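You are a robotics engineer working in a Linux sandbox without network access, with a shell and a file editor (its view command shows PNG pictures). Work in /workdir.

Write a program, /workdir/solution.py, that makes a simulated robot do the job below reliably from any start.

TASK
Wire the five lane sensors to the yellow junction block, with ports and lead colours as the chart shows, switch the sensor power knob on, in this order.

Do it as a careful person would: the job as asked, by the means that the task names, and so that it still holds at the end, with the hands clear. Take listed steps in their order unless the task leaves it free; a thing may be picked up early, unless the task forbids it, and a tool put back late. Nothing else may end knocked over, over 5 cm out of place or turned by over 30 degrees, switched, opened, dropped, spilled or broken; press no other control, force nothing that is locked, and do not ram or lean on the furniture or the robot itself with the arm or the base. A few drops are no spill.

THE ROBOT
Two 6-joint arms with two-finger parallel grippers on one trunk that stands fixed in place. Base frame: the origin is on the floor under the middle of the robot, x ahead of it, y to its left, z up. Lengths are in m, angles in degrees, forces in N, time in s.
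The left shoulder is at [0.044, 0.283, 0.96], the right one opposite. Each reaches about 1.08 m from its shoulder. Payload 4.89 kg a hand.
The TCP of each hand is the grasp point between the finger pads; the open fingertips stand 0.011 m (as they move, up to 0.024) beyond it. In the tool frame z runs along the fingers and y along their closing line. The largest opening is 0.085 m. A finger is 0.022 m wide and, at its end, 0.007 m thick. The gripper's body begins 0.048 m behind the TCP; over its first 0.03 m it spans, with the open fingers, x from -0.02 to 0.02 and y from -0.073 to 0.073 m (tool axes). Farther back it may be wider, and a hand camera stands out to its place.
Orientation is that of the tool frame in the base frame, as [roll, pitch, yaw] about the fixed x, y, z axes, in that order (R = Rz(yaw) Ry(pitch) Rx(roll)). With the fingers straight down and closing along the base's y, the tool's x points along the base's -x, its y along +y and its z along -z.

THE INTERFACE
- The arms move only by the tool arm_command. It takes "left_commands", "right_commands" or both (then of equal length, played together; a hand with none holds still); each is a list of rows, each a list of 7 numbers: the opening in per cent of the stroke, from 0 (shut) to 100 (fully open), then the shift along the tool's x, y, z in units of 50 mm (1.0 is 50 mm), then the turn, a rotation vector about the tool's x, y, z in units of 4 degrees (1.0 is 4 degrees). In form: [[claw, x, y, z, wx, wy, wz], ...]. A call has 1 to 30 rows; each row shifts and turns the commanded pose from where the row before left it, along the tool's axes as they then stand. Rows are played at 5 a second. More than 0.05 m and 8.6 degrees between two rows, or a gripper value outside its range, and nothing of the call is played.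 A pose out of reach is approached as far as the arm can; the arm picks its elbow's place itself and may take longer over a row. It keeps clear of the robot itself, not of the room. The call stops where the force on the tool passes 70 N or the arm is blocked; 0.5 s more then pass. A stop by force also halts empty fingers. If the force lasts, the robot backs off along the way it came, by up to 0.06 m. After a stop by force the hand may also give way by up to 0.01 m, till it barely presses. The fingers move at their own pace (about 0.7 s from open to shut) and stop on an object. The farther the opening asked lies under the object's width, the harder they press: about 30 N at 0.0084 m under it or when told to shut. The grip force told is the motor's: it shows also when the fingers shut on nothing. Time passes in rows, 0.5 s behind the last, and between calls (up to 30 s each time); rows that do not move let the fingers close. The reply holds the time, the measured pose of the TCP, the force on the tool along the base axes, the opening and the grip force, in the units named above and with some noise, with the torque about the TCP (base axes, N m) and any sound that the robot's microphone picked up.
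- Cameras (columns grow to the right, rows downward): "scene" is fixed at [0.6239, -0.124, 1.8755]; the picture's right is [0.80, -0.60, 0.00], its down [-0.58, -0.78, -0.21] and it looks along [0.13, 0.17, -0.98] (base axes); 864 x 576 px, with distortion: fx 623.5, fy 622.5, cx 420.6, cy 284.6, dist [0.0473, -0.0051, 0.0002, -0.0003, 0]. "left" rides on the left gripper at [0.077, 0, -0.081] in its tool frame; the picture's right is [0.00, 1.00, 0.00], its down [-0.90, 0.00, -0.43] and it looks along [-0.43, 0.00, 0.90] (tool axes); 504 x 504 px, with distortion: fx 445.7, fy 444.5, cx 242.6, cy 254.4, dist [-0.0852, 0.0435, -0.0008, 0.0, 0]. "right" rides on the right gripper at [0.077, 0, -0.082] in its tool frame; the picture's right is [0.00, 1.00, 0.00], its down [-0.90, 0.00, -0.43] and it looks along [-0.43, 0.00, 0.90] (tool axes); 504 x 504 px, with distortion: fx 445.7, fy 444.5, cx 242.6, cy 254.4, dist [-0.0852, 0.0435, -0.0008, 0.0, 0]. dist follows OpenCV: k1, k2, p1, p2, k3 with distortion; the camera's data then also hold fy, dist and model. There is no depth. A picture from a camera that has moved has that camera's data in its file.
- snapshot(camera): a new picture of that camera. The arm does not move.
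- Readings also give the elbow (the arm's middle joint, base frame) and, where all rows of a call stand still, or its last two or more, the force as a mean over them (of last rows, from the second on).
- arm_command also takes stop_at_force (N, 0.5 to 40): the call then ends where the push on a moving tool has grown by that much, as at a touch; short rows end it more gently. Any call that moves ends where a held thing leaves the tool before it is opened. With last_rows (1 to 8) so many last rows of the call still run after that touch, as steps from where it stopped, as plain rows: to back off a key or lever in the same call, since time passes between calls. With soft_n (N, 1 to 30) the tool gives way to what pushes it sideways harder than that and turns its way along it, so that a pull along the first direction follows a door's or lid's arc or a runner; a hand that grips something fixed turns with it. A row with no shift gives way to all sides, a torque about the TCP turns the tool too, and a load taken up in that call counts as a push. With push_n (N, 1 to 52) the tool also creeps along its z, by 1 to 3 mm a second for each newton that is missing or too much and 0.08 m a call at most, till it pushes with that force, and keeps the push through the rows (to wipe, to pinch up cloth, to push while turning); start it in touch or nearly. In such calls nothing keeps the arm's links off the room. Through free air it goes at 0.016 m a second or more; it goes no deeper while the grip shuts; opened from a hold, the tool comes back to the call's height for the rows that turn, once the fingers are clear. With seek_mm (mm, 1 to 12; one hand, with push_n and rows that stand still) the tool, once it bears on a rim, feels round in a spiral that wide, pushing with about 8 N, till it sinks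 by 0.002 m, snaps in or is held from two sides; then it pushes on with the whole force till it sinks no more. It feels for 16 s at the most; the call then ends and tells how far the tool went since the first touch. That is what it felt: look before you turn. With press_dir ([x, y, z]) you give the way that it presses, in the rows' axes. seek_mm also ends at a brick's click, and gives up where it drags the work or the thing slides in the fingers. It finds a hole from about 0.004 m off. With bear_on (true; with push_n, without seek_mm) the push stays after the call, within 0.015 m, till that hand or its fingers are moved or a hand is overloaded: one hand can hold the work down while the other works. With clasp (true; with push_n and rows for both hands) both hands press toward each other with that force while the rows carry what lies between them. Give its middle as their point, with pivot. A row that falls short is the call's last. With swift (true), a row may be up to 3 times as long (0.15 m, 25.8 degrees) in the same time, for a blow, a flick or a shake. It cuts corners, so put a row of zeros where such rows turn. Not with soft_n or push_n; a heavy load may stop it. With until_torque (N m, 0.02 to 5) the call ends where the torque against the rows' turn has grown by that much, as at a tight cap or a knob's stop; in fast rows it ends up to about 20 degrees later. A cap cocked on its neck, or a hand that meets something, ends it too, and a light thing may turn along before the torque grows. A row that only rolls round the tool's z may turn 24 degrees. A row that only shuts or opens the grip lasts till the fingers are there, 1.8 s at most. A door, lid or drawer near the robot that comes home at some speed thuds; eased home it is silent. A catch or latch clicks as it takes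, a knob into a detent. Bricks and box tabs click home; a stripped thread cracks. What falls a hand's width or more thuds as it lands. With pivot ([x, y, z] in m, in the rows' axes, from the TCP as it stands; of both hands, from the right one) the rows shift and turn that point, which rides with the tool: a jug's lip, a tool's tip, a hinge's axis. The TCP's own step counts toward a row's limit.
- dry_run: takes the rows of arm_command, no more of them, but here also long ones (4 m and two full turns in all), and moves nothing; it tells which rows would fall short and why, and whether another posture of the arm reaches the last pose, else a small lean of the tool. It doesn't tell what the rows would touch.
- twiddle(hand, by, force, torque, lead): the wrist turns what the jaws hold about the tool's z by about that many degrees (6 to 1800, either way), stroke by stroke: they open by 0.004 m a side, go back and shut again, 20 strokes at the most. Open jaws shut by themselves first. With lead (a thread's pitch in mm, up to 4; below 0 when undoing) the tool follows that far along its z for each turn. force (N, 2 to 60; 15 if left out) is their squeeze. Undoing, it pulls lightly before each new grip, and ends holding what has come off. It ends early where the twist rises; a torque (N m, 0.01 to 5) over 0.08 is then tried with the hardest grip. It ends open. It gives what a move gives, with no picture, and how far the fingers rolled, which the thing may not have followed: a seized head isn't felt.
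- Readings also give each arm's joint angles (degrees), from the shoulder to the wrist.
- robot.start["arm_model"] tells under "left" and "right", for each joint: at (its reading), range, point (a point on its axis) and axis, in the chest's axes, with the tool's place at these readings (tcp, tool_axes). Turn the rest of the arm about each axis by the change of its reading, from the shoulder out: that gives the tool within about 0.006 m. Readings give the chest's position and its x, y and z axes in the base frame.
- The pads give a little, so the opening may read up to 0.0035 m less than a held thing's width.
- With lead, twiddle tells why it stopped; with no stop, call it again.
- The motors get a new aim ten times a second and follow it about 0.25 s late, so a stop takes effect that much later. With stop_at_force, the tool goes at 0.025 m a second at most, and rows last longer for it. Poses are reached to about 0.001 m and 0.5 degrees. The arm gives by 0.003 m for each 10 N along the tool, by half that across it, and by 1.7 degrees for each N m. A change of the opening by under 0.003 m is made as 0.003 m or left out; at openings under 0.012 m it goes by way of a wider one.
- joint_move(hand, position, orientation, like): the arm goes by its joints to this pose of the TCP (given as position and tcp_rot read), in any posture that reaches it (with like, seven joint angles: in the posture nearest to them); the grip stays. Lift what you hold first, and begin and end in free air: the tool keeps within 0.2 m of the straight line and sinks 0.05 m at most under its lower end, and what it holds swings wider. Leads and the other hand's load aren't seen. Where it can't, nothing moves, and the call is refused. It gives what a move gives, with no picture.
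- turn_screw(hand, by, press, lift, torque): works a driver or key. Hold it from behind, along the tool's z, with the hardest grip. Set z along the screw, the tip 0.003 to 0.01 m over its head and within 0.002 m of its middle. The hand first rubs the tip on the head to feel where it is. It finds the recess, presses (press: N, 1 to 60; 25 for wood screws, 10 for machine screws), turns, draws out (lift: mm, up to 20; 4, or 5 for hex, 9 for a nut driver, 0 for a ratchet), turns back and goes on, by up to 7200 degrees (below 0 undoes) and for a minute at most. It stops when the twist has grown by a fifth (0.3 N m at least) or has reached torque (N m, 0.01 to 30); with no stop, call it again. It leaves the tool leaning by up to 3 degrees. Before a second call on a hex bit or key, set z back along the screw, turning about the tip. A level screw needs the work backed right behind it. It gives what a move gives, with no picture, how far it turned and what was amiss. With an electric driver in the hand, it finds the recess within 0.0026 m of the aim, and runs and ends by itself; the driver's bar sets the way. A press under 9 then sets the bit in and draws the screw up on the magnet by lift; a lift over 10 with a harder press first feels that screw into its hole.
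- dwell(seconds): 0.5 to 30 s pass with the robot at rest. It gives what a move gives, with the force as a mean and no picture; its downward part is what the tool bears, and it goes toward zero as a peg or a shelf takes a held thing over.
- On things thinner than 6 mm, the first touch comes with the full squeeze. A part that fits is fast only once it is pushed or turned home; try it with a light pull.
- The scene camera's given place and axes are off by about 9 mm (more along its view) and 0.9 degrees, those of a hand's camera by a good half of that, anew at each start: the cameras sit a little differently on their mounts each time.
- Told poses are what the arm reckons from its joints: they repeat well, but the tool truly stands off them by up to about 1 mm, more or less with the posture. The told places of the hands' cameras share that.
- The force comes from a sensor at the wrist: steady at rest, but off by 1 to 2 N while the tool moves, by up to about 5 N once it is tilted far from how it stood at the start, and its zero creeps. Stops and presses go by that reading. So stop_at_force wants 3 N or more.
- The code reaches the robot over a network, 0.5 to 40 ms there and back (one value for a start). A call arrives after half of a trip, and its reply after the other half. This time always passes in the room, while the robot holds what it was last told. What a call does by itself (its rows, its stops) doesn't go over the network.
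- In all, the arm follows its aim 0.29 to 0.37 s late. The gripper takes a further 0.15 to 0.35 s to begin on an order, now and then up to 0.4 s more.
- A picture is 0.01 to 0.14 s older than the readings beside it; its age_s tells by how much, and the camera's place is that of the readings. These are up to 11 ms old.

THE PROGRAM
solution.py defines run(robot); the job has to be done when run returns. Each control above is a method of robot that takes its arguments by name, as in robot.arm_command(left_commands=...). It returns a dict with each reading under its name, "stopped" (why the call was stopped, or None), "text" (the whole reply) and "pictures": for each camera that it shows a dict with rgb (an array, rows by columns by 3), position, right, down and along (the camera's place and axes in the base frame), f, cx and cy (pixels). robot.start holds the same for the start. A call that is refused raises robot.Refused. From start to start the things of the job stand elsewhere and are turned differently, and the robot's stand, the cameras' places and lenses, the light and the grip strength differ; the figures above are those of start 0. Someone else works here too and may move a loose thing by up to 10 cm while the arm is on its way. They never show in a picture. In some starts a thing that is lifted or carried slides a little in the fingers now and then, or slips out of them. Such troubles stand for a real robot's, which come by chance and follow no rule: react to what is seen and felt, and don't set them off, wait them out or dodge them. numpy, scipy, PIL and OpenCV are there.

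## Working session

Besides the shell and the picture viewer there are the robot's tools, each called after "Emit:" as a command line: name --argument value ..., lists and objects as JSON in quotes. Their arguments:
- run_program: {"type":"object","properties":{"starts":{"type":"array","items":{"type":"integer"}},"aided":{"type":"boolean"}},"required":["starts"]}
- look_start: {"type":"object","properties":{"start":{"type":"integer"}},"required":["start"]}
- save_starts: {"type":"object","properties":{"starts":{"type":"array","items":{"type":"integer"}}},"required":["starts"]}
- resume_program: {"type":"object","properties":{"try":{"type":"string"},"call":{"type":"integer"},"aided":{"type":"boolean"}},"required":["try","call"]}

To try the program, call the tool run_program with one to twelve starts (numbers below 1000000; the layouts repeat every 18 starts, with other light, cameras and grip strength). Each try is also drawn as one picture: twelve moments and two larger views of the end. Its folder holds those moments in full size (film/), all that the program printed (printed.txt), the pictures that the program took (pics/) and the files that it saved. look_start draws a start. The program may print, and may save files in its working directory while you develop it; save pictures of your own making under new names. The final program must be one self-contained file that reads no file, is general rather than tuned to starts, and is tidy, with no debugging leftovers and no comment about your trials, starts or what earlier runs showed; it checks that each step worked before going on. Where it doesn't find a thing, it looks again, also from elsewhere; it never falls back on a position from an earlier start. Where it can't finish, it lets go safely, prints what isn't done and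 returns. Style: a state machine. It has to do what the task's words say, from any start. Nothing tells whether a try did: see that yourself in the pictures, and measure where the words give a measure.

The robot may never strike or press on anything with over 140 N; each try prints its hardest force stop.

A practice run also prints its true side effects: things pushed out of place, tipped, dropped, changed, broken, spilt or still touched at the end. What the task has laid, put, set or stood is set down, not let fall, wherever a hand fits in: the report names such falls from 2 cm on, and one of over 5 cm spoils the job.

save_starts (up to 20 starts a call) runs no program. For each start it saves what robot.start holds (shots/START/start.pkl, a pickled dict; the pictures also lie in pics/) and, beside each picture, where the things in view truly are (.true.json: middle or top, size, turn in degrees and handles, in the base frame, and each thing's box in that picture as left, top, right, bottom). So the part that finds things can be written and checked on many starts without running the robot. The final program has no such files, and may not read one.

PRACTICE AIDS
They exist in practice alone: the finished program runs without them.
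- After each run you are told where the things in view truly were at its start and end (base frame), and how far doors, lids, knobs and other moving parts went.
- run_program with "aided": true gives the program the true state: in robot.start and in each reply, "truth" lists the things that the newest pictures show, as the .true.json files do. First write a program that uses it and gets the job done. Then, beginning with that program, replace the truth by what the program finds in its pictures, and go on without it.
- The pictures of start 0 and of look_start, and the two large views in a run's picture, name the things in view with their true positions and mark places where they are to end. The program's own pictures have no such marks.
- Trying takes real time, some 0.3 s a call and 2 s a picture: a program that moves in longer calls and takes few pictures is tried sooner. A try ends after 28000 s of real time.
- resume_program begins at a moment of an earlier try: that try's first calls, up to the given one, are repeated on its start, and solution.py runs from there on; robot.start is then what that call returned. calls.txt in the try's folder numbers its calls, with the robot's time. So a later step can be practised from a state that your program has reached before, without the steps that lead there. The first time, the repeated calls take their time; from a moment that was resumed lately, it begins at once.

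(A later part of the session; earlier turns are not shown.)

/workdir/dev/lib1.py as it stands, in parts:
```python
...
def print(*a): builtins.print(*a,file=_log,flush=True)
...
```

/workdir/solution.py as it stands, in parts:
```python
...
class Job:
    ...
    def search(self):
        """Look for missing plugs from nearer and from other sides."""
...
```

Emit:
run_program --starts '[13,14,15,16,17,21,22,23,25,26,28,29]'

```text
start 13: the program ran to its end; ended at 845 s after 403 calls; force stops 0; side effects: none; picture: runs/034_start13/film.png
truly, at the start (base frame, m): yellow lead middle [0.617, 0.122, 0.743]; yellow plug middle [0.623, 0.465, 0.747], turned 4.0 degrees; yellow plug middle [0.611, -0.22, 0.747], turned 3.0 degrees; red lead middle [0.674, 0.06, 0.743]; red plug middle [0.669, 0.415, 0.747], turned 5.0 degrees; red plug middle [0.681, -0.294, 0.747], turned 4.0 degrees; blue lead middle [0.736, 0.24, 0.743]; blue plug middle [0.798, 0.575, 0.747], turned 173.0 degrees; blue plug middle [0.693, -0.099, 0.747], turned -10.0 degrees; green lead middle [0.794, 0.191, 0.744]; green plug middle [0.745, 0.536, 0.747], turned 176.0 degrees; green plug middle [0.842, -0.157, 0.747], turned 8.0 degrees; grey lead middle [0.796, 0.145, 0.746]; grey plug middle [0.822, 0.487, 0.747], turned 179.0 degrees; grey plug middle [0.781, -0.198, 0.747], turned -3.0 degrees; sensor power knob middle [0.918, -0.025, 0.829], turned to 0.0 degrees (shut 0.0, open 90.0)
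truly, at the end (base frame, m): yellow lead middle [0.729, 0.146, 0.759]; yellow plug middle [0.853, 0.4, 0.78], turned -84.0 degrees; yellow plug middle [0.853, -0.097, 0.78], turned 87.0 degrees; red lead middle [0.708, 0.232, 0.756]; red plug middle [0.853, 0.465, 0.78], turned -55.0 degrees; red plug middle [0.853, -0.001, 0.779], turned -96.0 degrees; blue lead middle [0.712, 0.084, 0.753]; blue plug middle [0.853, 0.27, 0.78], turned -84.0 degrees; blue plug middle [0.853, -0.145, 0.78], turned 91.0 degrees; green lead middle [0.708, 0.093, 0.755]; green plug middle [0.853, 0.205, 0.78], turned -90.0 degrees; green plug middle [0.853, 0.047, 0.78], turned -93.0 degrees; grey lead middle [0.722, 0.182, 0.754]; grey plug middle [0.853, 0.335, 0.78], turned -87.0 degrees; grey plug middle [0.853, 0.095, 0.78], turned 158.0 degrees; sensor power knob middle [0.918, -0.025, 0.829], turned to 90.0 degrees (shut 0.0, open 90.0)
truly, parts that move: sensor power knob turns from 0 (shut) to 90 (open) degrees: 0 at the start, 0 to 90 on the way, 90 at the end
All five sensors are wired and the power is on.

start 14: the program ran to its end; ended at 793 s after 386 calls; force stops 0; side effects: none; picture: runs/034_start14/film.png
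truly, at the start (base frame, m): yellow lead middle [0.614, 0.046, 0.743]; yellow plug middle [0.604, 0.388, 0.747], turned 7.0 degrees; yellow plug middle [0.623, -0.296, 0.747], turned 6.0 degrees; red lead middle [0.786, 0.252, 0.743]; red plug middle [0.756, 0.605, 0.748], turned 169.0 degrees; red plug middle [0.841, -0.097, 0.748], turned 13.0 degrees; blue lead middle [0.661, 0.16, 0.743]; blue plug middle [0.679, 0.502, 0.747], turned 9.0 degrees; blue plug middle [0.645, -0.182, 0.747], turned 0.0 degrees; green lead middle [0.763, 0.038, 0.743]; green plug middle [0.844, 0.371, 0.748], turned -33.0 degrees; green plug middle [0.736, -0.314, 0.748], turned 29.0 degrees; grey lead middle [0.813, 0.151, 0.743]; grey plug middle [0.811, 0.493, 0.748], turned 25.0 degrees; grey plug middle [0.783, -0.19, 0.748], turned 172.0 degrees; sensor power knob middle [0.918, -0.025, 0.829], turned to 0.0 degrees (shut 0.0, open 90.0)
truly, at the end (base frame, m): yellow lead middle [0.728, 0.148, 0.761]; yellow plug middle [0.853, 0.4, 0.78], turned -30.0 degrees; yellow plug middle [0.853, -0.097, 0.78], turned -90.0 degrees; red lead middle [0.72, 0.211, 0.752]; red plug middle [0.853, 0.465, 0.78], turned -91.0 degrees; red plug middle [0.853, -0.001, 0.78], turned -91.0 degrees; blue lead middle [0.707, 0.08, 0.754]; blue plug middle [0.853, 0.27, 0.78], turned -89.0 degrees; blue plug middle [0.853, -0.145, 0.78], turned -86.0 degrees; green lead middle [0.679, 0.11, 0.754]; green plug middle [0.853, 0.205, 0.78], turned -21.0 degrees; green plug middle [0.853, 0.047, 0.78], turned -98.0 degrees; grey lead middle [0.746, 0.175, 0.753]; grey plug middle [0.853, 0.335, 0.78], turned -89.0 degrees; grey plug middle [0.853, 0.095, 0.78], turned -93.0 degrees; sensor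 power knob middle [0.918, -0.025, 0.829], turned to 90.0 degrees (shut 0.0, open 90.0)
truly, parts that move: sensor power knob turns from 0 (shut) to 90 (open) degrees: 0 at the start, 0 to 90 on the way, 90 at the end
All five sensors are wired and the power is on.

start 15: the program ran to its end; ended at 727 s after 352 calls; force stops 0; side effects: none; picture: runs/034_start15/film.png
truly, at the start (base frame, m): yellow lead middle [0.613, 0.039, 0.743]; yellow plug middle [0.627, 0.381, 0.747], turned 3.0 degrees; yellow plug middle [0.599, -0.303, 0.747], turned 2.0 degrees; red lead middle [0.666, 0.068, 0.743]; red plug middle [0.661, 0.422, 0.747], turned 4.0 degrees; red plug middle [0.673, -0.287, 0.747], turned 4.0 degrees; blue lead middle [0.776, 0.079, 0.744]; blue plug middle [0.792, 0.419, 0.747], turned -3.0 degrees; blue plug middle [0.759, -0.259, 0.747], turned -178.0 degrees; green lead middle [0.785, -0.081, 0.743]; green plug middle [0.749, 0.267, 0.747], turned -179.0 degrees; green plug middle [0.823, -0.431, 0.747], turned 7.0 degrees; grey lead middle [0.799, -0.01, 0.743]; grey plug middle [0.823, 0.327, 0.747], turned 160.0 degrees; grey plug middle [0.767, -0.346, 0.747], turned 175.0 degrees; sensor power knob middle [0.918, -0.175, 0.829], turned to 0.0 degrees (shut 0.0, open 90.0)
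truly, at the end (base frame, m): yellow lead middle [0.727, -0.003, 0.758]; yellow plug middle [0.853, 0.25, 0.78], turned -87.0 degrees; yellow plug middle [0.853, -0.247, 0.781], turned -79.0 degrees; red lead middle [0.711, 0.078, 0.753]; red plug middle [0.853, 0.315, 0.78], turned 66.0 degrees; red plug middle [0.853, -0.151, 0.78], turned 92.0 degrees; blue lead middle [0.731, -0.044, 0.754]; blue plug middle [0.853, 0.12, 0.78], turned -88.0 degrees; blue plug middle [0.853, -0.294, 0.78], turned 32.0 degrees; green lead middle [0.782, -0.008, 0.757]; green plug middle [0.853, 0.055, 0.78], turned 82.0 degrees; green plug middle [0.853, -0.103, 0.78], turned -90.0 degrees; grey lead middle [0.789, -0.001, 0.758]; grey plug middle [0.853, 0.185, 0.78], turned -93.0 degrees; grey plug middle [0.853, -0.055, 0.78], turned -97.0 degrees; sensor power knob middle [0.918, -0.175, 0.829], turned to 90.0 degrees (shut 0.0, open 90.0)
truly, parts that move: sensor power knob turns from 0 (shut) to 90 (open) degrees: 0 at the start, 0 to 90 on the way, 90 at the end
All five sensors are wired and the power is on.

start 16: the program ran to its end; ended at 752 s after 357 calls; force stops 0; side effects: none; picture: runs/034_start16/film.png
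truly, at the start (base frame, m): yellow lead middle [0.616, 0.122, 0.743]; yellow plug middle [0.616, 0.465, 0.747], turned 5.0 degrees; yellow plug middle [0.617, -0.22, 0.747], turned 4.0 degrees; red lead middle [0.656, 0.103, 0.743]; red plug middle [0.648, 0.458, 0.747], turned 5.0 degrees; red plug middle [0.665, -0.251, 0.747], turned 4.0 degrees; blue lead middle [0.688, -0.005, 0.743]; blue plug middle [0.689, 0.338, 0.747], turned 11.0 degrees; blue plug middle [0.689, -0.347, 0.747], turned 4.0 degrees; green lead middle [0.807, 0.032, 0.743]; green plug middle [0.818, 0.387, 0.747], turned 171.0 degrees; green plug middle [0.798, -0.322, 0.747], turned 167.0 degrees; grey lead middle [0.752, -0.007, 0.743]; grey plug middle [0.78, 0.335, 0.747], turned 170.0 degrees; grey plug middle [0.726, -0.348, 0.747], turned 172.0 degrees; sensor power knob middle [0.918, -0.075, 0.829], turned to 0.0 degrees (shut 0.0, open 90.0)
truly, at the end (base frame, m): yellow lead middle [0.725, 0.102, 0.76]; yellow plug middle [0.853, 0.35, 0.78], turned -86.0 degrees; yellow plug middle [0.853, -0.147, 0.78], turned -90.0 degrees; red lead middle [0.71, 0.181, 0.753]; red plug middle [0.853, 0.415, 0.78], turned 63.0 degrees; red plug middle [0.853, -0.051, 0.78], turned -95.0 degrees; blue lead middle [0.716, 0.009, 0.754]; blue plug middle [0.853, 0.22, 0.78], turned 90.0 degrees; blue plug middle [0.853, -0.195, 0.78], turned 79.0 degrees; green lead middle [0.768, 0.126, 0.753]; green plug middle [0.853, 0.155, 0.78], turned -77.0 degrees; green plug middle [0.853, -0.003, 0.78], turned -92.0 degrees; grey lead middle [0.718, 0.089, 0.758]; grey plug middle [0.853, 0.285, 0.78], turned -82.0 degrees; grey plug middle [0.853, 0.045, 0.78], turned -117.0 degrees; sensor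 power knob middle [0.918, -0.075, 0.829], turned to 90.0 degrees (shut 0.0, open 90.0)
truly, parts that move: sensor power knob turns from 0 (shut) to 90 (open) degrees: 0 at the start, 0 to 90 on the way, 90 at the end
All five sensors are wired and the power is on.

start 17: the program ran to its end; ended at 905 s after 418 calls; force stops 0; side effects: none; picture: runs/034_start17/film.png
truly, at the start (base frame, m): yellow lead middle [0.744, 0.003, 0.744]; yellow plug middle [0.831, 0.325, 0.747], turned -33.0 degrees; yellow plug middle [0.701, -0.333, 0.747], turned 16.0 degrees; red lead middle [0.641, 0.055, 0.743]; red plug middle [0.646, 0.41, 0.747], turned 3.0 degrees; red plug middle [0.637, -0.299, 0.747], turned 2.0 degrees; blue lead middle [0.822, 0.222, 0.743]; blue plug middle [0.808, 0.564, 0.747], turned -178.0 degrees; blue plug middle [0.842, -0.119, 0.747], turned 5.0 degrees; green lead middle [0.793, 0.145, 0.743]; green plug middle [0.748, 0.493, 0.747], turned -178.0 degrees; green plug middle [0.841, -0.204, 0.747], turned -178.0 degrees; grey lead middle [0.787, 0.134, 0.744]; grey plug middle [0.798, 0.476, 0.747], turned -2.0 degrees; grey plug middle [0.779, -0.208, 0.747], turned 176.0 degrees; sensor power knob middle [0.918, -0.075, 0.829], turned to 0.0 degrees (shut 0.0, open 90.0)
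truly, at the end (base frame, m): yellow lead middle [0.74, 0.092, 0.753]; yellow plug middle [0.853, 0.351, 0.78], turned 91.0 degrees; yellow plug middle [0.853, -0.147, 0.781], turned 82.0 degrees; red lead middle [0.718, 0.167, 0.754]; red plug middle [0.853, 0.415, 0.78], turned -87.0 degrees; red plug middle [0.853, -0.051, 0.78], turned 94.0 degrees; blue lead middle [0.773, 0.067, 0.754]; blue plug middle [0.853, 0.22, 0.78], turned 93.0 degrees; blue plug middle [0.853, -0.195, 0.78], turned -90.0 degrees; green lead middle [0.767, 0.074, 0.765]; green plug middle [0.853, 0.155, 0.78], turned 82.0 degrees; green plug middle [0.853, -0.003, 0.78], turned 90.0 degrees; grey lead middle [0.738, 0.086, 0.753]; grey plug middle [0.853, 0.285, 0.78], turned 71.0 degrees; grey plug middle [0.853, 0.045, 0.78], turned -76.0 degrees; sensor power knob middle [0.918, -0.075, 0.829], turned to 90.0 degrees (shut 0.0, open 90.0)
truly, parts that move: sensor power knob turns from 0 (shut) to 90 (open) degrees: 0 at the start, 0 to 90 on the way, 90 at the end
All five sensors are wired and the power is on.

start 21: the program ran to its end; ended at 805 s after 382 calls; force stops 0; side effects: none; picture: runs/034_start21/film.png
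truly, at the start (base frame, m): yellow lead middle [0.712, 0.154, 0.745]; yellow plug middle [0.708, 0.495, 0.747], turned 177.0 degrees; yellow plug middle [0.718, -0.186, 0.748], turned 1.0 degrees; red lead middle [0.641, -0.04, 0.744]; red plug middle [0.672, 0.313, 0.747], turned 175.0 degrees; red plug middle [0.612, -0.393, 0.747], turned -4.0 degrees; blue lead middle [0.67, -0.038, 0.743]; blue plug middle [0.602, 0.297, 0.747], turned 28.0 degrees; blue plug middle [0.739, -0.374, 0.747], turned 17.0 degrees; green lead middle [0.699, -0.037, 0.744]; green plug middle [0.755, 0.312, 0.747], turned 168.0 degrees; green plug middle [0.654, -0.384, 0.747], turned -179.0 degrees; grey lead middle [0.84, 0.005, 0.743]; grey plug middle [0.827, 0.348, 0.747], turned 176.0 degrees; grey plug middle [0.855, -0.337, 0.747], turned 179.0 degrees; sensor power knob middle [0.918, -0.125, 0.829], turned to 0.0 degrees (shut 0.0, open 90.0)
truly, at the end (base frame, m): yellow lead middle [0.727, 0.054, 0.755]; yellow plug middle [0.853, 0.3, 0.78], turned -88.0 degrees; yellow plug middle [0.853, -0.197, 0.78], turned 86.0 degrees; red lead middle [0.72, 0.107, 0.753]; red plug middle [0.853, 0.365, 0.78], turned -58.0 degrees; red plug middle [0.853, -0.101, 0.78], turned -89.0 degrees; blue lead middle [0.705, -0.032, 0.755]; blue plug middle [0.853, 0.17, 0.78], turned -86.0 degrees; blue plug middle [0.853, -0.245, 0.78], turned -88.0 degrees; green lead middle [0.757, -0.04, 0.76]; green plug middle [0.853, 0.105, 0.78], turned -49.0 degrees; green plug middle [0.853, -0.053, 0.78], turned -89.0 degrees; grey lead middle [0.718, 0.063, 0.754]; grey plug middle [0.853, 0.235, 0.78], turned 87.0 degrees; grey plug middle [0.853, -0.005, 0.78], turned -97.0 degrees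; sensor power knob middle [0.918, -0.125, 0.829], turned to 90.0 degrees (shut 0.0, open 90.0)
truly, parts that move: sensor power knob turns from 0 (shut) to 90 (open) degrees: 0 at the start, 0 to 90 on the way, 90 at the end
All five sensors are wired and the power is on.

start 22: the program ran to its end; ended at 835 s after 393 calls; force stops 0; side effects: none; picture: runs/034_start22/film.png
truly, at the start (base frame, m): yellow lead middle [0.603, 0.247, 0.743]; yellow plug middle [0.609, 0.59, 0.747], turned 5.0 degrees; yellow plug middle [0.597, -0.095, 0.747], turned 4.0 degrees; red lead middle [0.633, 0.167, 0.743]; red plug middle [0.654, 0.521, 0.747], turned 0.0 degrees; red plug middle [0.613, -0.187, 0.747], turned -1.0 degrees; blue lead middle [0.696, 0.228, 0.743]; blue plug middle [0.711, 0.57, 0.747], turned 10.0 degrees; blue plug middle [0.683, -0.114, 0.747], turned 1.0 degrees; green lead middle [0.807, 0.108, 0.743]; green plug middle [0.801, 0.462, 0.747], turned 2.0 degrees; green plug middle [0.813, -0.246, 0.747], turned -179.0 degrees; grey lead middle [0.785, 0.255, 0.744]; grey plug middle [0.761, 0.595, 0.747], turned 5.0 degrees; grey plug middle [0.851, -0.076, 0.747], turned -155.0 degrees; sensor power knob middle [0.918, 0.025, 0.829], turned to 0.0 degrees (shut 0.0, open 90.0)
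truly, at the end (base frame, m): yellow lead middle [0.728, 0.202, 0.76]; yellow plug middle [0.853, 0.45, 0.78], turned 80.0 degrees; yellow plug middle [0.853, -0.047, 0.78], turned -56.0 degrees; red lead middle [0.714, 0.271, 0.754]; red plug middle [0.853, 0.515, 0.78], turned -83.0 degrees; red plug middle [0.853, 0.049, 0.78], turned -93.0 degrees; blue lead middle [0.715, 0.118, 0.755]; blue plug middle [0.853, 0.32, 0.78], turned 18.0 degrees; blue plug middle [0.853, -0.094, 0.78], turned -78.0 degrees; green lead middle [0.766, 0.1, 0.757]; green plug middle [0.853, 0.255, 0.78], turned -38.0 degrees; green plug middle [0.853, 0.097, 0.78], turned 90.0 degrees; grey lead middle [0.72, 0.234, 0.755]; grey plug middle [0.853, 0.385, 0.78], turned -70.0 degrees; grey plug middle [0.853, 0.145, 0.78], turned 89.0 degrees; sensor power knob middle [0.918, 0.025, 0.829], turned to 90.0 degrees (shut 0.0, open 90.0)
truly, parts that move: sensor power knob turns from 0 (shut) to 90 (open) degrees: 0 at the start, 0 to 90 on the way, 90 at the end
All five sensors are wired and the power is on.

start 23: the program ran to its end; ended at 773 s after 361 calls; force stops 0; side effects: none; picture: runs/034_start23/film.png
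truly, at the start (base frame, m): yellow lead middle [0.615, -0.084, 0.745]; yellow plug middle [0.614, 0.258, 0.747], turned -8.0 degrees; yellow plug middle [0.615, -0.426, 0.747], turned 177.0 degrees; red lead middle [0.699, 0.136, 0.743]; red plug middle [0.675, 0.49, 0.747], turned 7.0 degrees; red plug middle [0.724, -0.217, 0.747], turned 7.0 degrees; blue lead middle [0.615, 0.0, 0.743]; blue plug middle [0.648, 0.336, 0.747], turned -6.0 degrees; blue plug middle [0.654, -0.338, 0.747], turned 17.0 degrees; green lead middle [0.802, -0.056, 0.743]; green plug middle [0.742, 0.294, 0.747], turned 180.0 degrees; green plug middle [0.869, -0.403, 0.747], turned -170.0 degrees; grey lead middle [0.822, 0.11, 0.743]; grey plug middle [0.796, 0.452, 0.747], turned 177.0 degrees; grey plug middle [0.862, -0.229, 0.747], turned 178.0 degrees; sensor power knob middle [0.918, -0.125, 0.829], turned to 0.0 degrees (shut 0.0, open 90.0)
truly, at the end (base frame, m): yellow lead middle [0.728, 0.052, 0.763]; yellow plug middle [0.853, 0.3, 0.78], turned 90.0 degrees; yellow plug middle [0.853, -0.197, 0.78], turned 101.0 degrees; red lead middle [0.72, 0.142, 0.752]; red plug middle [0.853, 0.365, 0.78], turned -87.0 degrees; red plug middle [0.853, -0.101, 0.78], turned 94.0 degrees; blue lead middle [0.707, -0.027, 0.756]; blue plug middle [0.853, 0.17, 0.78], turned 86.0 degrees; blue plug middle [0.853, -0.245, 0.78], turned 90.0 degrees; green lead middle [0.685, 0.016, 0.753]; green plug middle [0.853, 0.105, 0.78], turned -33.0 degrees; green plug middle [0.853, -0.053, 0.78], turned -97.0 degrees; grey lead middle [0.7, 0.058, 0.753]; grey plug middle [0.853, 0.235, 0.78], turned -85.0 degrees; grey plug middle [0.853, -0.005, 0.78], turned 90.0 degrees; sensor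 power knob middle [0.918, -0.125, 0.829], turned to 90.0 degrees (shut 0.0, open 90.0)
truly, parts that move: sensor power knob turns from 0 (shut) to 90 (open) degrees: 0 at the start, 0 to 90 on the way, 90 at the end
All five sensors are wired and the power is on.

start 25: the program ran to its end; ended at 801 s after 380 calls; force stops 0; side effects: none; picture: runs/034_start25/film.png
truly, at the start (base frame, m): yellow lead middle [0.651, -0.063, 0.743]; yellow plug middle [0.64, 0.279, 0.747], turned 51.0 degrees; yellow plug middle [0.676, -0.404, 0.747], turned 5.0 degrees; red lead middle [0.756, 0.115, 0.744]; red plug middle [0.705, 0.466, 0.747], turned 16.0 degrees; red plug middle [0.832, -0.229, 0.748], turned -137.0 degrees; blue lead middle [0.708, 0.032, 0.743]; blue plug middle [0.708, 0.371, 0.747], turned 76.0 degrees; blue plug middle [0.762, -0.303, 0.747], turned 35.0 degrees; green lead middle [0.816, 0.008, 0.743]; green plug middle [0.816, 0.363, 0.747], turned 170.0 degrees; green plug middle [0.818, -0.346, 0.747], turned 171.0 degrees; grey lead middle [0.779, -0.028, 0.743]; grey plug middle [0.779, 0.314, 0.747], turned 174.0 degrees; grey plug middle [0.785, -0.37, 0.747], turned 168.0 degrees; sensor power knob middle [0.918, -0.125, 0.829], turned to 0.0 degrees (shut 0.0, open 90.0)
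truly, at the end (base frame, m): yellow lead middle [0.728, 0.048, 0.758]; yellow plug middle [0.853, 0.3, 0.78], turned -86.0 degrees; yellow plug middle [0.853, -0.197, 0.78], turned 116.0 degrees; red lead middle [0.748, 0.121, 0.753]; red plug middle [0.853, 0.365, 0.78], turned -91.0 degrees; red plug middle [0.853, -0.101, 0.78], turned -93.0 degrees; blue lead middle [0.705, -0.043, 0.754]; blue plug middle [0.853, 0.169, 0.78], turned -86.0 degrees; blue plug middle [0.853, -0.245, 0.78], turned 104.0 degrees; green lead middle [0.785, 0.056, 0.756]; green plug middle [0.853, 0.105, 0.78], turned -90.0 degrees; green plug middle [0.853, -0.053, 0.78], turned -116.0 degrees; grey lead middle [0.728, 0.032, 0.753]; grey plug middle [0.853, 0.235, 0.78], turned 85.0 degrees; grey plug middle [0.853, -0.005, 0.78], turned -135.0 degrees; sensor power knob middle [0.918, -0.125, 0.829], turned to 90.0 degrees (shut 0.0, open 90.0)
truly, parts that move: sensor power knob turns from 0 (shut) to 90 (open) degrees: 0 at the start, 0 to 90 on the way, 90 at the end
All five sensors are wired and the power is on.

start 26: the program ran to its end; ended at 833 s after 386 calls; force stops 0; side effects: none; picture: runs/034_start26/film.png
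truly, at the start (base frame, m): yellow lead middle [0.611, 0.015, 0.743]; yellow plug middle [0.625, 0.357, 0.747], turned 3.0 degrees; yellow plug middle [0.597, -0.328, 0.747], turned 2.0 degrees; red lead middle [0.72, -0.079, 0.744]; red plug middle [0.669, 0.261, 0.747], turned -8.0 degrees; red plug middle [0.774, -0.421, 0.748], turned 148.0 degrees; blue lead middle [0.804, 0.095, 0.743]; blue plug middle [0.801, 0.429, 0.748], turned 30.0 degrees; blue plug middle [0.816, -0.243, 0.748], turned 97.0 degrees; green lead middle [0.715, -0.014, 0.743]; green plug middle [0.748, 0.338, 0.747], turned 166.0 degrees; green plug middle [0.681, -0.367, 0.747], turned 120.0 degrees; grey lead middle [0.791, -0.012, 0.744]; grey plug middle [0.815, 0.329, 0.748], turned 173.0 degrees; grey plug middle [0.788, -0.355, 0.748], turned 8.0 degrees; sensor power knob middle [0.918, -0.175, 0.829], turned to 0.0 degrees (shut 0.0, open 90.0)
truly, at the end (base frame, m): yellow lead middle [0.731, 0.002, 0.758]; yellow plug middle [0.853, 0.25, 0.78], turned 89.0 degrees; yellow plug middle [0.853, -0.247, 0.78], turned 121.0 degrees; red lead middle [0.709, 0.072, 0.755]; red plug middle [0.853, 0.315, 0.78], turned -94.0 degrees; red plug middle [0.853, -0.151, 0.78], turned -94.0 degrees; blue lead middle [0.743, -0.044, 0.753]; blue plug middle [0.853, 0.12, 0.78], turned -66.0 degrees; blue plug middle [0.853, -0.295, 0.78], turned -90.0 degrees; green lead middle [0.693, 0.021, 0.753]; green plug middle [0.853, 0.055, 0.78], turned 77.0 degrees; green plug middle [0.853, -0.103, 0.78], turned 92.0 degrees; grey lead middle [0.727, 0.094, 0.753]; grey plug middle [0.853, 0.185, 0.78], turned 88.0 degrees; grey plug middle [0.853, -0.055, 0.78], turned -91.0 degrees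; sensor power knob middle [0.918, -0.175, 0.829], turned to 90.0 degrees (shut 0.0, open 90.0)
truly, parts that move: sensor power knob turns from 0 (shut) to 90 (open) degrees: 0 at the start, 0 to 90 on the way, 90 at the end
All five sensors are wired and the power is on.

start 28: the program ran to its end; ended at 789 s after 377 calls; force stops 0; side effects: none; picture: runs/034_start28/film.png
truly, at the start (base frame, m): yellow lead middle [0.623, 0.09, 0.743]; yellow plug middle [0.637, 0.432, 0.747], turned 3.0 degrees; yellow plug middle [0.609, -0.252, 0.747], turned 2.0 degrees; red lead middle [0.714, 0.246, 0.743]; red plug middle [0.761, 0.598, 0.747], turned -4.0 degrees; red plug middle [0.668, -0.105, 0.747], turned -5.0 degrees; blue lead middle [0.833, 0.235, 0.744]; blue plug middle [0.85, 0.575, 0.747], turned 175.0 degrees; blue plug middle [0.809, -0.106, 0.748], turned -12.0 degrees; green lead middle [0.684, 0.137, 0.743]; green plug middle [0.726, 0.489, 0.747], turned 165.0 degrees; green plug middle [0.644, -0.215, 0.747], turned 159.0 degrees; grey lead middle [0.808, 0.093, 0.743]; grey plug middle [0.772, 0.432, 0.747], turned 170.0 degrees; grey plug middle [0.851, -0.247, 0.747], turned -178.0 degrees; sensor power knob middle [0.918, -0.025, 0.829], turned to 0.0 degrees (shut 0.0, open 90.0)
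truly, at the end (base frame, m): yellow lead middle [0.727, 0.148, 0.76]; yellow plug middle [0.852, 0.4, 0.78], turned -22.0 degrees; yellow plug middle [0.853, -0.097, 0.78], turned 94.0 degrees; red lead middle [0.726, 0.229, 0.752]; red plug middle [0.853, 0.465, 0.78], turned -90.0 degrees; red plug middle [0.853, -0.001, 0.78], turned 96.0 degrees; blue lead middle [0.728, 0.083, 0.754]; blue plug middle [0.853, 0.27, 0.78], turned -93.0 degrees; blue plug middle [0.853, -0.145, 0.78], turned 90.0 degrees; green lead middle [0.689, 0.093, 0.753]; green plug middle [0.853, 0.205, 0.78], turned 118.0 degrees; green plug middle [0.853, 0.047, 0.78], turned -96.0 degrees; grey lead middle [0.713, 0.159, 0.754]; grey plug middle [0.853, 0.335, 0.78], turned -90.0 degrees; grey plug middle [0.853, 0.095, 0.78], turned -91.0 degrees; sensor power knob middle [0.918, -0.025, 0.829], turned to 90.0 degrees (shut 0.0, open 90.0)
truly, parts that move: sensor power knob turns from 0 (shut) to 90 (open) degrees: 0 at the start, 0 to 90 on the way, 90 at the end
All five sensors are wired and the power is on.

start 29: the program ran to its end; ended at 771 s after 365 calls; force stops 0; side effects: none; picture: runs/034_start29/film.png
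truly, at the start (base frame, m): yellow lead middle [0.618, -0.008, 0.743]; yellow plug middle [0.627, 0.335, 0.747], turned 2.0 degrees; yellow plug middle [0.608, -0.351, 0.747], turned 8.0 degrees; red lead middle [0.745, 0.134, 0.743]; red plug middle [0.77, 0.488, 0.747], turned -1.0 degrees; red plug middle [0.721, -0.219, 0.747], turned -1.0 degrees; blue lead middle [0.69, 0.108, 0.743]; blue plug middle [0.698, 0.45, 0.747], turned 4.0 degrees; blue plug middle [0.684, -0.235, 0.747], turned 10.0 degrees; green lead middle [0.654, -0.05, 0.743]; green plug middle [0.641, 0.303, 0.747], turned 179.0 degrees; green plug middle [0.648, -0.404, 0.747], turned -2.0 degrees; grey lead middle [0.765, -0.039, 0.743]; grey plug middle [0.795, 0.302, 0.747], turned 169.0 degrees; grey plug middle [0.737, -0.38, 0.747], turned 171.0 degrees; sensor power knob middle [0.918, -0.125, 0.829], turned to 0.0 degrees (shut 0.0, open 90.0)
truly, at the end (base frame, m): yellow lead middle [0.73, 0.048, 0.76]; yellow plug middle [0.853, 0.3, 0.78], turned 10.0 degrees; yellow plug middle [0.853, -0.197, 0.78], turned -91.0 degrees; red lead middle [0.715, 0.122, 0.752]; red plug middle [0.853, 0.365, 0.78], turned -91.0 degrees; red plug middle [0.853, -0.101, 0.78], turned -96.0 degrees; blue lead middle [0.714, -0.01, 0.754]; blue plug middle [0.853, 0.17, 0.78], turned 87.0 degrees; blue plug middle [0.853, -0.245, 0.78], turned 134.0 degrees; green lead middle [0.677, 0.032, 0.754]; green plug middle [0.853, 0.105, 0.78], turned 88.0 degrees; green plug middle [0.853, -0.053, 0.78], turned -106.0 degrees; grey lead middle [0.698, 0.067, 0.753]; grey plug middle [0.853, 0.235, 0.779], turned 61.0 degrees; grey plug middle [0.853, -0.005, 0.78], turned -101.0 degrees; sensor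 power knob middle [0.918, -0.125, 0.829], turned to 90.0 degrees (shut 0.0, open 90.0)
truly, parts that move: sensor power knob turns from 0 (shut) to 90 (open) degrees: 0 at the start, 0 to 90 on the way, 90 at the end
All five sensors are wired and the power is on.
```

```bash
cd /workdir; python dev/seq.py 034 | cut -c1-260; sh dev/build.sh final; md5sum solution.py; wc -l solution.py; awk 'length>120{print FILENAME": "FNR": "length}' solution.py; python -m pyflakes solution.py 2>&1 | head; python - <<'EOF'
import ast,re,collections
s=open('solution.py').read(); t=ast.parse(s)
names=collections.Counter(re.findall(r'[A-Za-z_]\w*',s))
for n in ast.walk(t):
    if isinstance(n,(ast.FunctionDef,ast.ClassDef)) and names[n.name]<2 and n.name.upper() not in names and not n.name.startswith('__'): print('unused?',n.name)
    if isinstance(n,ast.Name) and isinstance(n.ctx,ast.Store) and names[n.id]<2: print('unused?',n.id)
print(re.findall(r'open\(|pickle|truth|print\(|import \w+',s))
print([l for l in s.split('\n') if re.search(r'(?i)trial|earlier|start \d|debug|todo|\bruns?\b',l)])
EOF
tail -c 200 solution.py | cat -A | tail -5; cat dev/src/20_view.py dev/src/30_chart.py | grep -n '"""\|#' | cut -c1-160
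```

```text
034_start13 845 END cpu 49 |  B:.DRAW(g32.0) A:.DRAW.LEAD(g3.6)(g3.6) A:p.LAY B:.DRAW(g32.0) A:pci B:pci 4:pci 5:pci 3:pci E:pc E:pci F:pc F:pc F:pci 2:pci 1:pci C:pc C:pci VERIFY K K
034_start14 793 END cpu 44 |  5:p.LAY C:.DRAW(g32.0) A:pci 5:pci B:pci 4:pc 4:pc 4:pc 4:pci C:pc C:pci 3:pci 2:pci E:pci F:pci 1:pci VERIFY K K
034_start15 727 END cpu 30 |  A:pci 5:pci B:pci 4:pci C:pc C:pci 3:pci 2:pc 2:pc 2:pci 1:pci E:pcis F:pc F:pcis VERIFY K K
034_start16 752 END cpu 36 |  A:pci 5:pci B:pci 3:pci 4:pci 2:pci 1:pc 1:pci C:pc C:pci E:pci F:pc F:pc F:pci VERIFY K K
034_start17 905 END cpu 58 |  B:.DRAW(g32.0) F:.DRAW(g32.0)!g 5:pci 4:pci B:pc A:pci 2:pci 3:pc ?3 F:.DRAW!g(g32.0) E:pc E:pc E:pcis C:pci B: B:.DRAW.LEAD(g2.8)(g2.8) ?3 B:pci ?3 1:pci ?3 F:pci ?3 SEARCH 3:pci!gsr VERIFY K K
034_start21 805 END cpu 48 |  5:pci A:pci B:pci 4:pc 4:pci 3:pc 3:pc 3:pci 1:pci C:pci 2:pci E: E:.DRAW!g!d(g31.9) E:pci F:pc F:pci VERIFY K K
034_start22 835 END cpu 41 |  A:.DRAW(g32.0)!g 5:pci 4:pci 3:pci B:pc B:pcir 2:pc!g 2:pc 2:pcir C:pci 1:pc!g 1:pcir E:pc E:pci F:pci A:pc A:pci VERIFY K K
034_start23 773 END cpu 42 |  A:.DRAW(g32.1) 5:pci A:pci B:pci 4:pci C:pc C:pc C:pc C:pci E:pci 3:pci 2:pci F:pci 1:pc 1:pci VERIFY K K
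034_start25 801 END cpu 38 |  A:pci 5:p!g!d B:pci C:p!g.LAY C:pc C:pci E:pci F:pci 4:pc 4:pci 5:pci 3:pci 2:pci 1:pc 1:pc 1:pci VERIFY K!g K
034_start26 833 END cpu 57 |  5:pci 4:pci 3:p!g!d A:pc A: A:.DRAW.LEAD(g7.1)(g7.1) A:pci B:pc B:pci E:pci F:pc F:pci 3:pc 3:pci 2:pci 1:pcis C:pci VERIFY K K
034_start28 788 END cpu 40 |  A:pci B:pci C:pci 4:pc 5:pci 4: E:pci F:pci 4:.DRAW.LEAD(g6.3)(g6.3) 4:pci 3:pc 3:pci 2:pci 1:pc 1:pc 1:pci VERIFY K K
034_start29 771 END cpu 34 |  2:.DRAW(g31.8) 5:pci A:pci B:pci C:pcir 3:pci 2:pc 2:pci 1:pci E:pc E:pc E:pci F:pc 4:pci F:pci VERIFY K K
ce83d1d7c7d40392507c7f06d8888cd8  solution.py
1688 solution.py
python3.13: No module named pyflakes
['import itertools', 'import re', 'import Counter', 'import dataclass', 'import Enum', 'import cached_property', 'import cv2', 'import numpy', 'import least_squares', 'import Rotation', 'print(', 'print(', 'print(', 'print(']
['    """A part of the chart, whose stripes run from 0 to 1 across and lie at 0 to 4 down."""', '    """How far each ray runs inside the plug\'s coloured part, its nut and its black tip, as seen', '    def run(self):', 'def run(robot):', '    Job(robot).run()']
        return State.DONE$
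$
$
def run(robot):$
    Job(robot).run()$
1:# ---------------------------------------------------------------------------------- pictures
4:    """A picture with its camera. mount corrects the told place: a turn and a shift, in its own axes."""
50:        """Fill the outline that the points have in this picture."""
56:    """The image's values at pixels (..., 2); zero outside it."""
76:    """Rows and columns of the local maxima, the highest first."""
82:    """The picture scaled so that its neutral pixels, by default the pale ones, come out as 1."""
93:    """For each strong colour, how much each pixel is of it, from 0 to 1."""
106:# ---------------------------------------------------------------------------------- the fixtures
109:    """Rough poses of the junction block, from whole yellow patches that have the outline of its box."""
136:    """The middles of the port rings, as points in the plane of the fixture's face."""
158:    """The fixture placed by its whole row of rings in one picture, or None."""
175:    """A picture, the ports whose rings it shows, and their pixels."""
186:    """The fixture and, unless it is None, the camera's mount that best explain the sightings,
187:    and the typical error that is left, in pixels."""
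205:# ---------------------------------------------------------------------------------- the chart
208:    """The two ends of the largest straight bar, which its label may cut in two, or None."""
225:    """A part of the chart, whose stripes run from 0 to 1 across and lie at 0 to 4 down."""
231:    """The homography from the chart to the picture, or None unless all of its rows show."""
257:    """A sign cut to its outline and scaled for comparing."""
264:    """The different signs of the alphabet that the patches show, or None."""
276:    """For each lead colour its sensor and its junction port, or None."""
```

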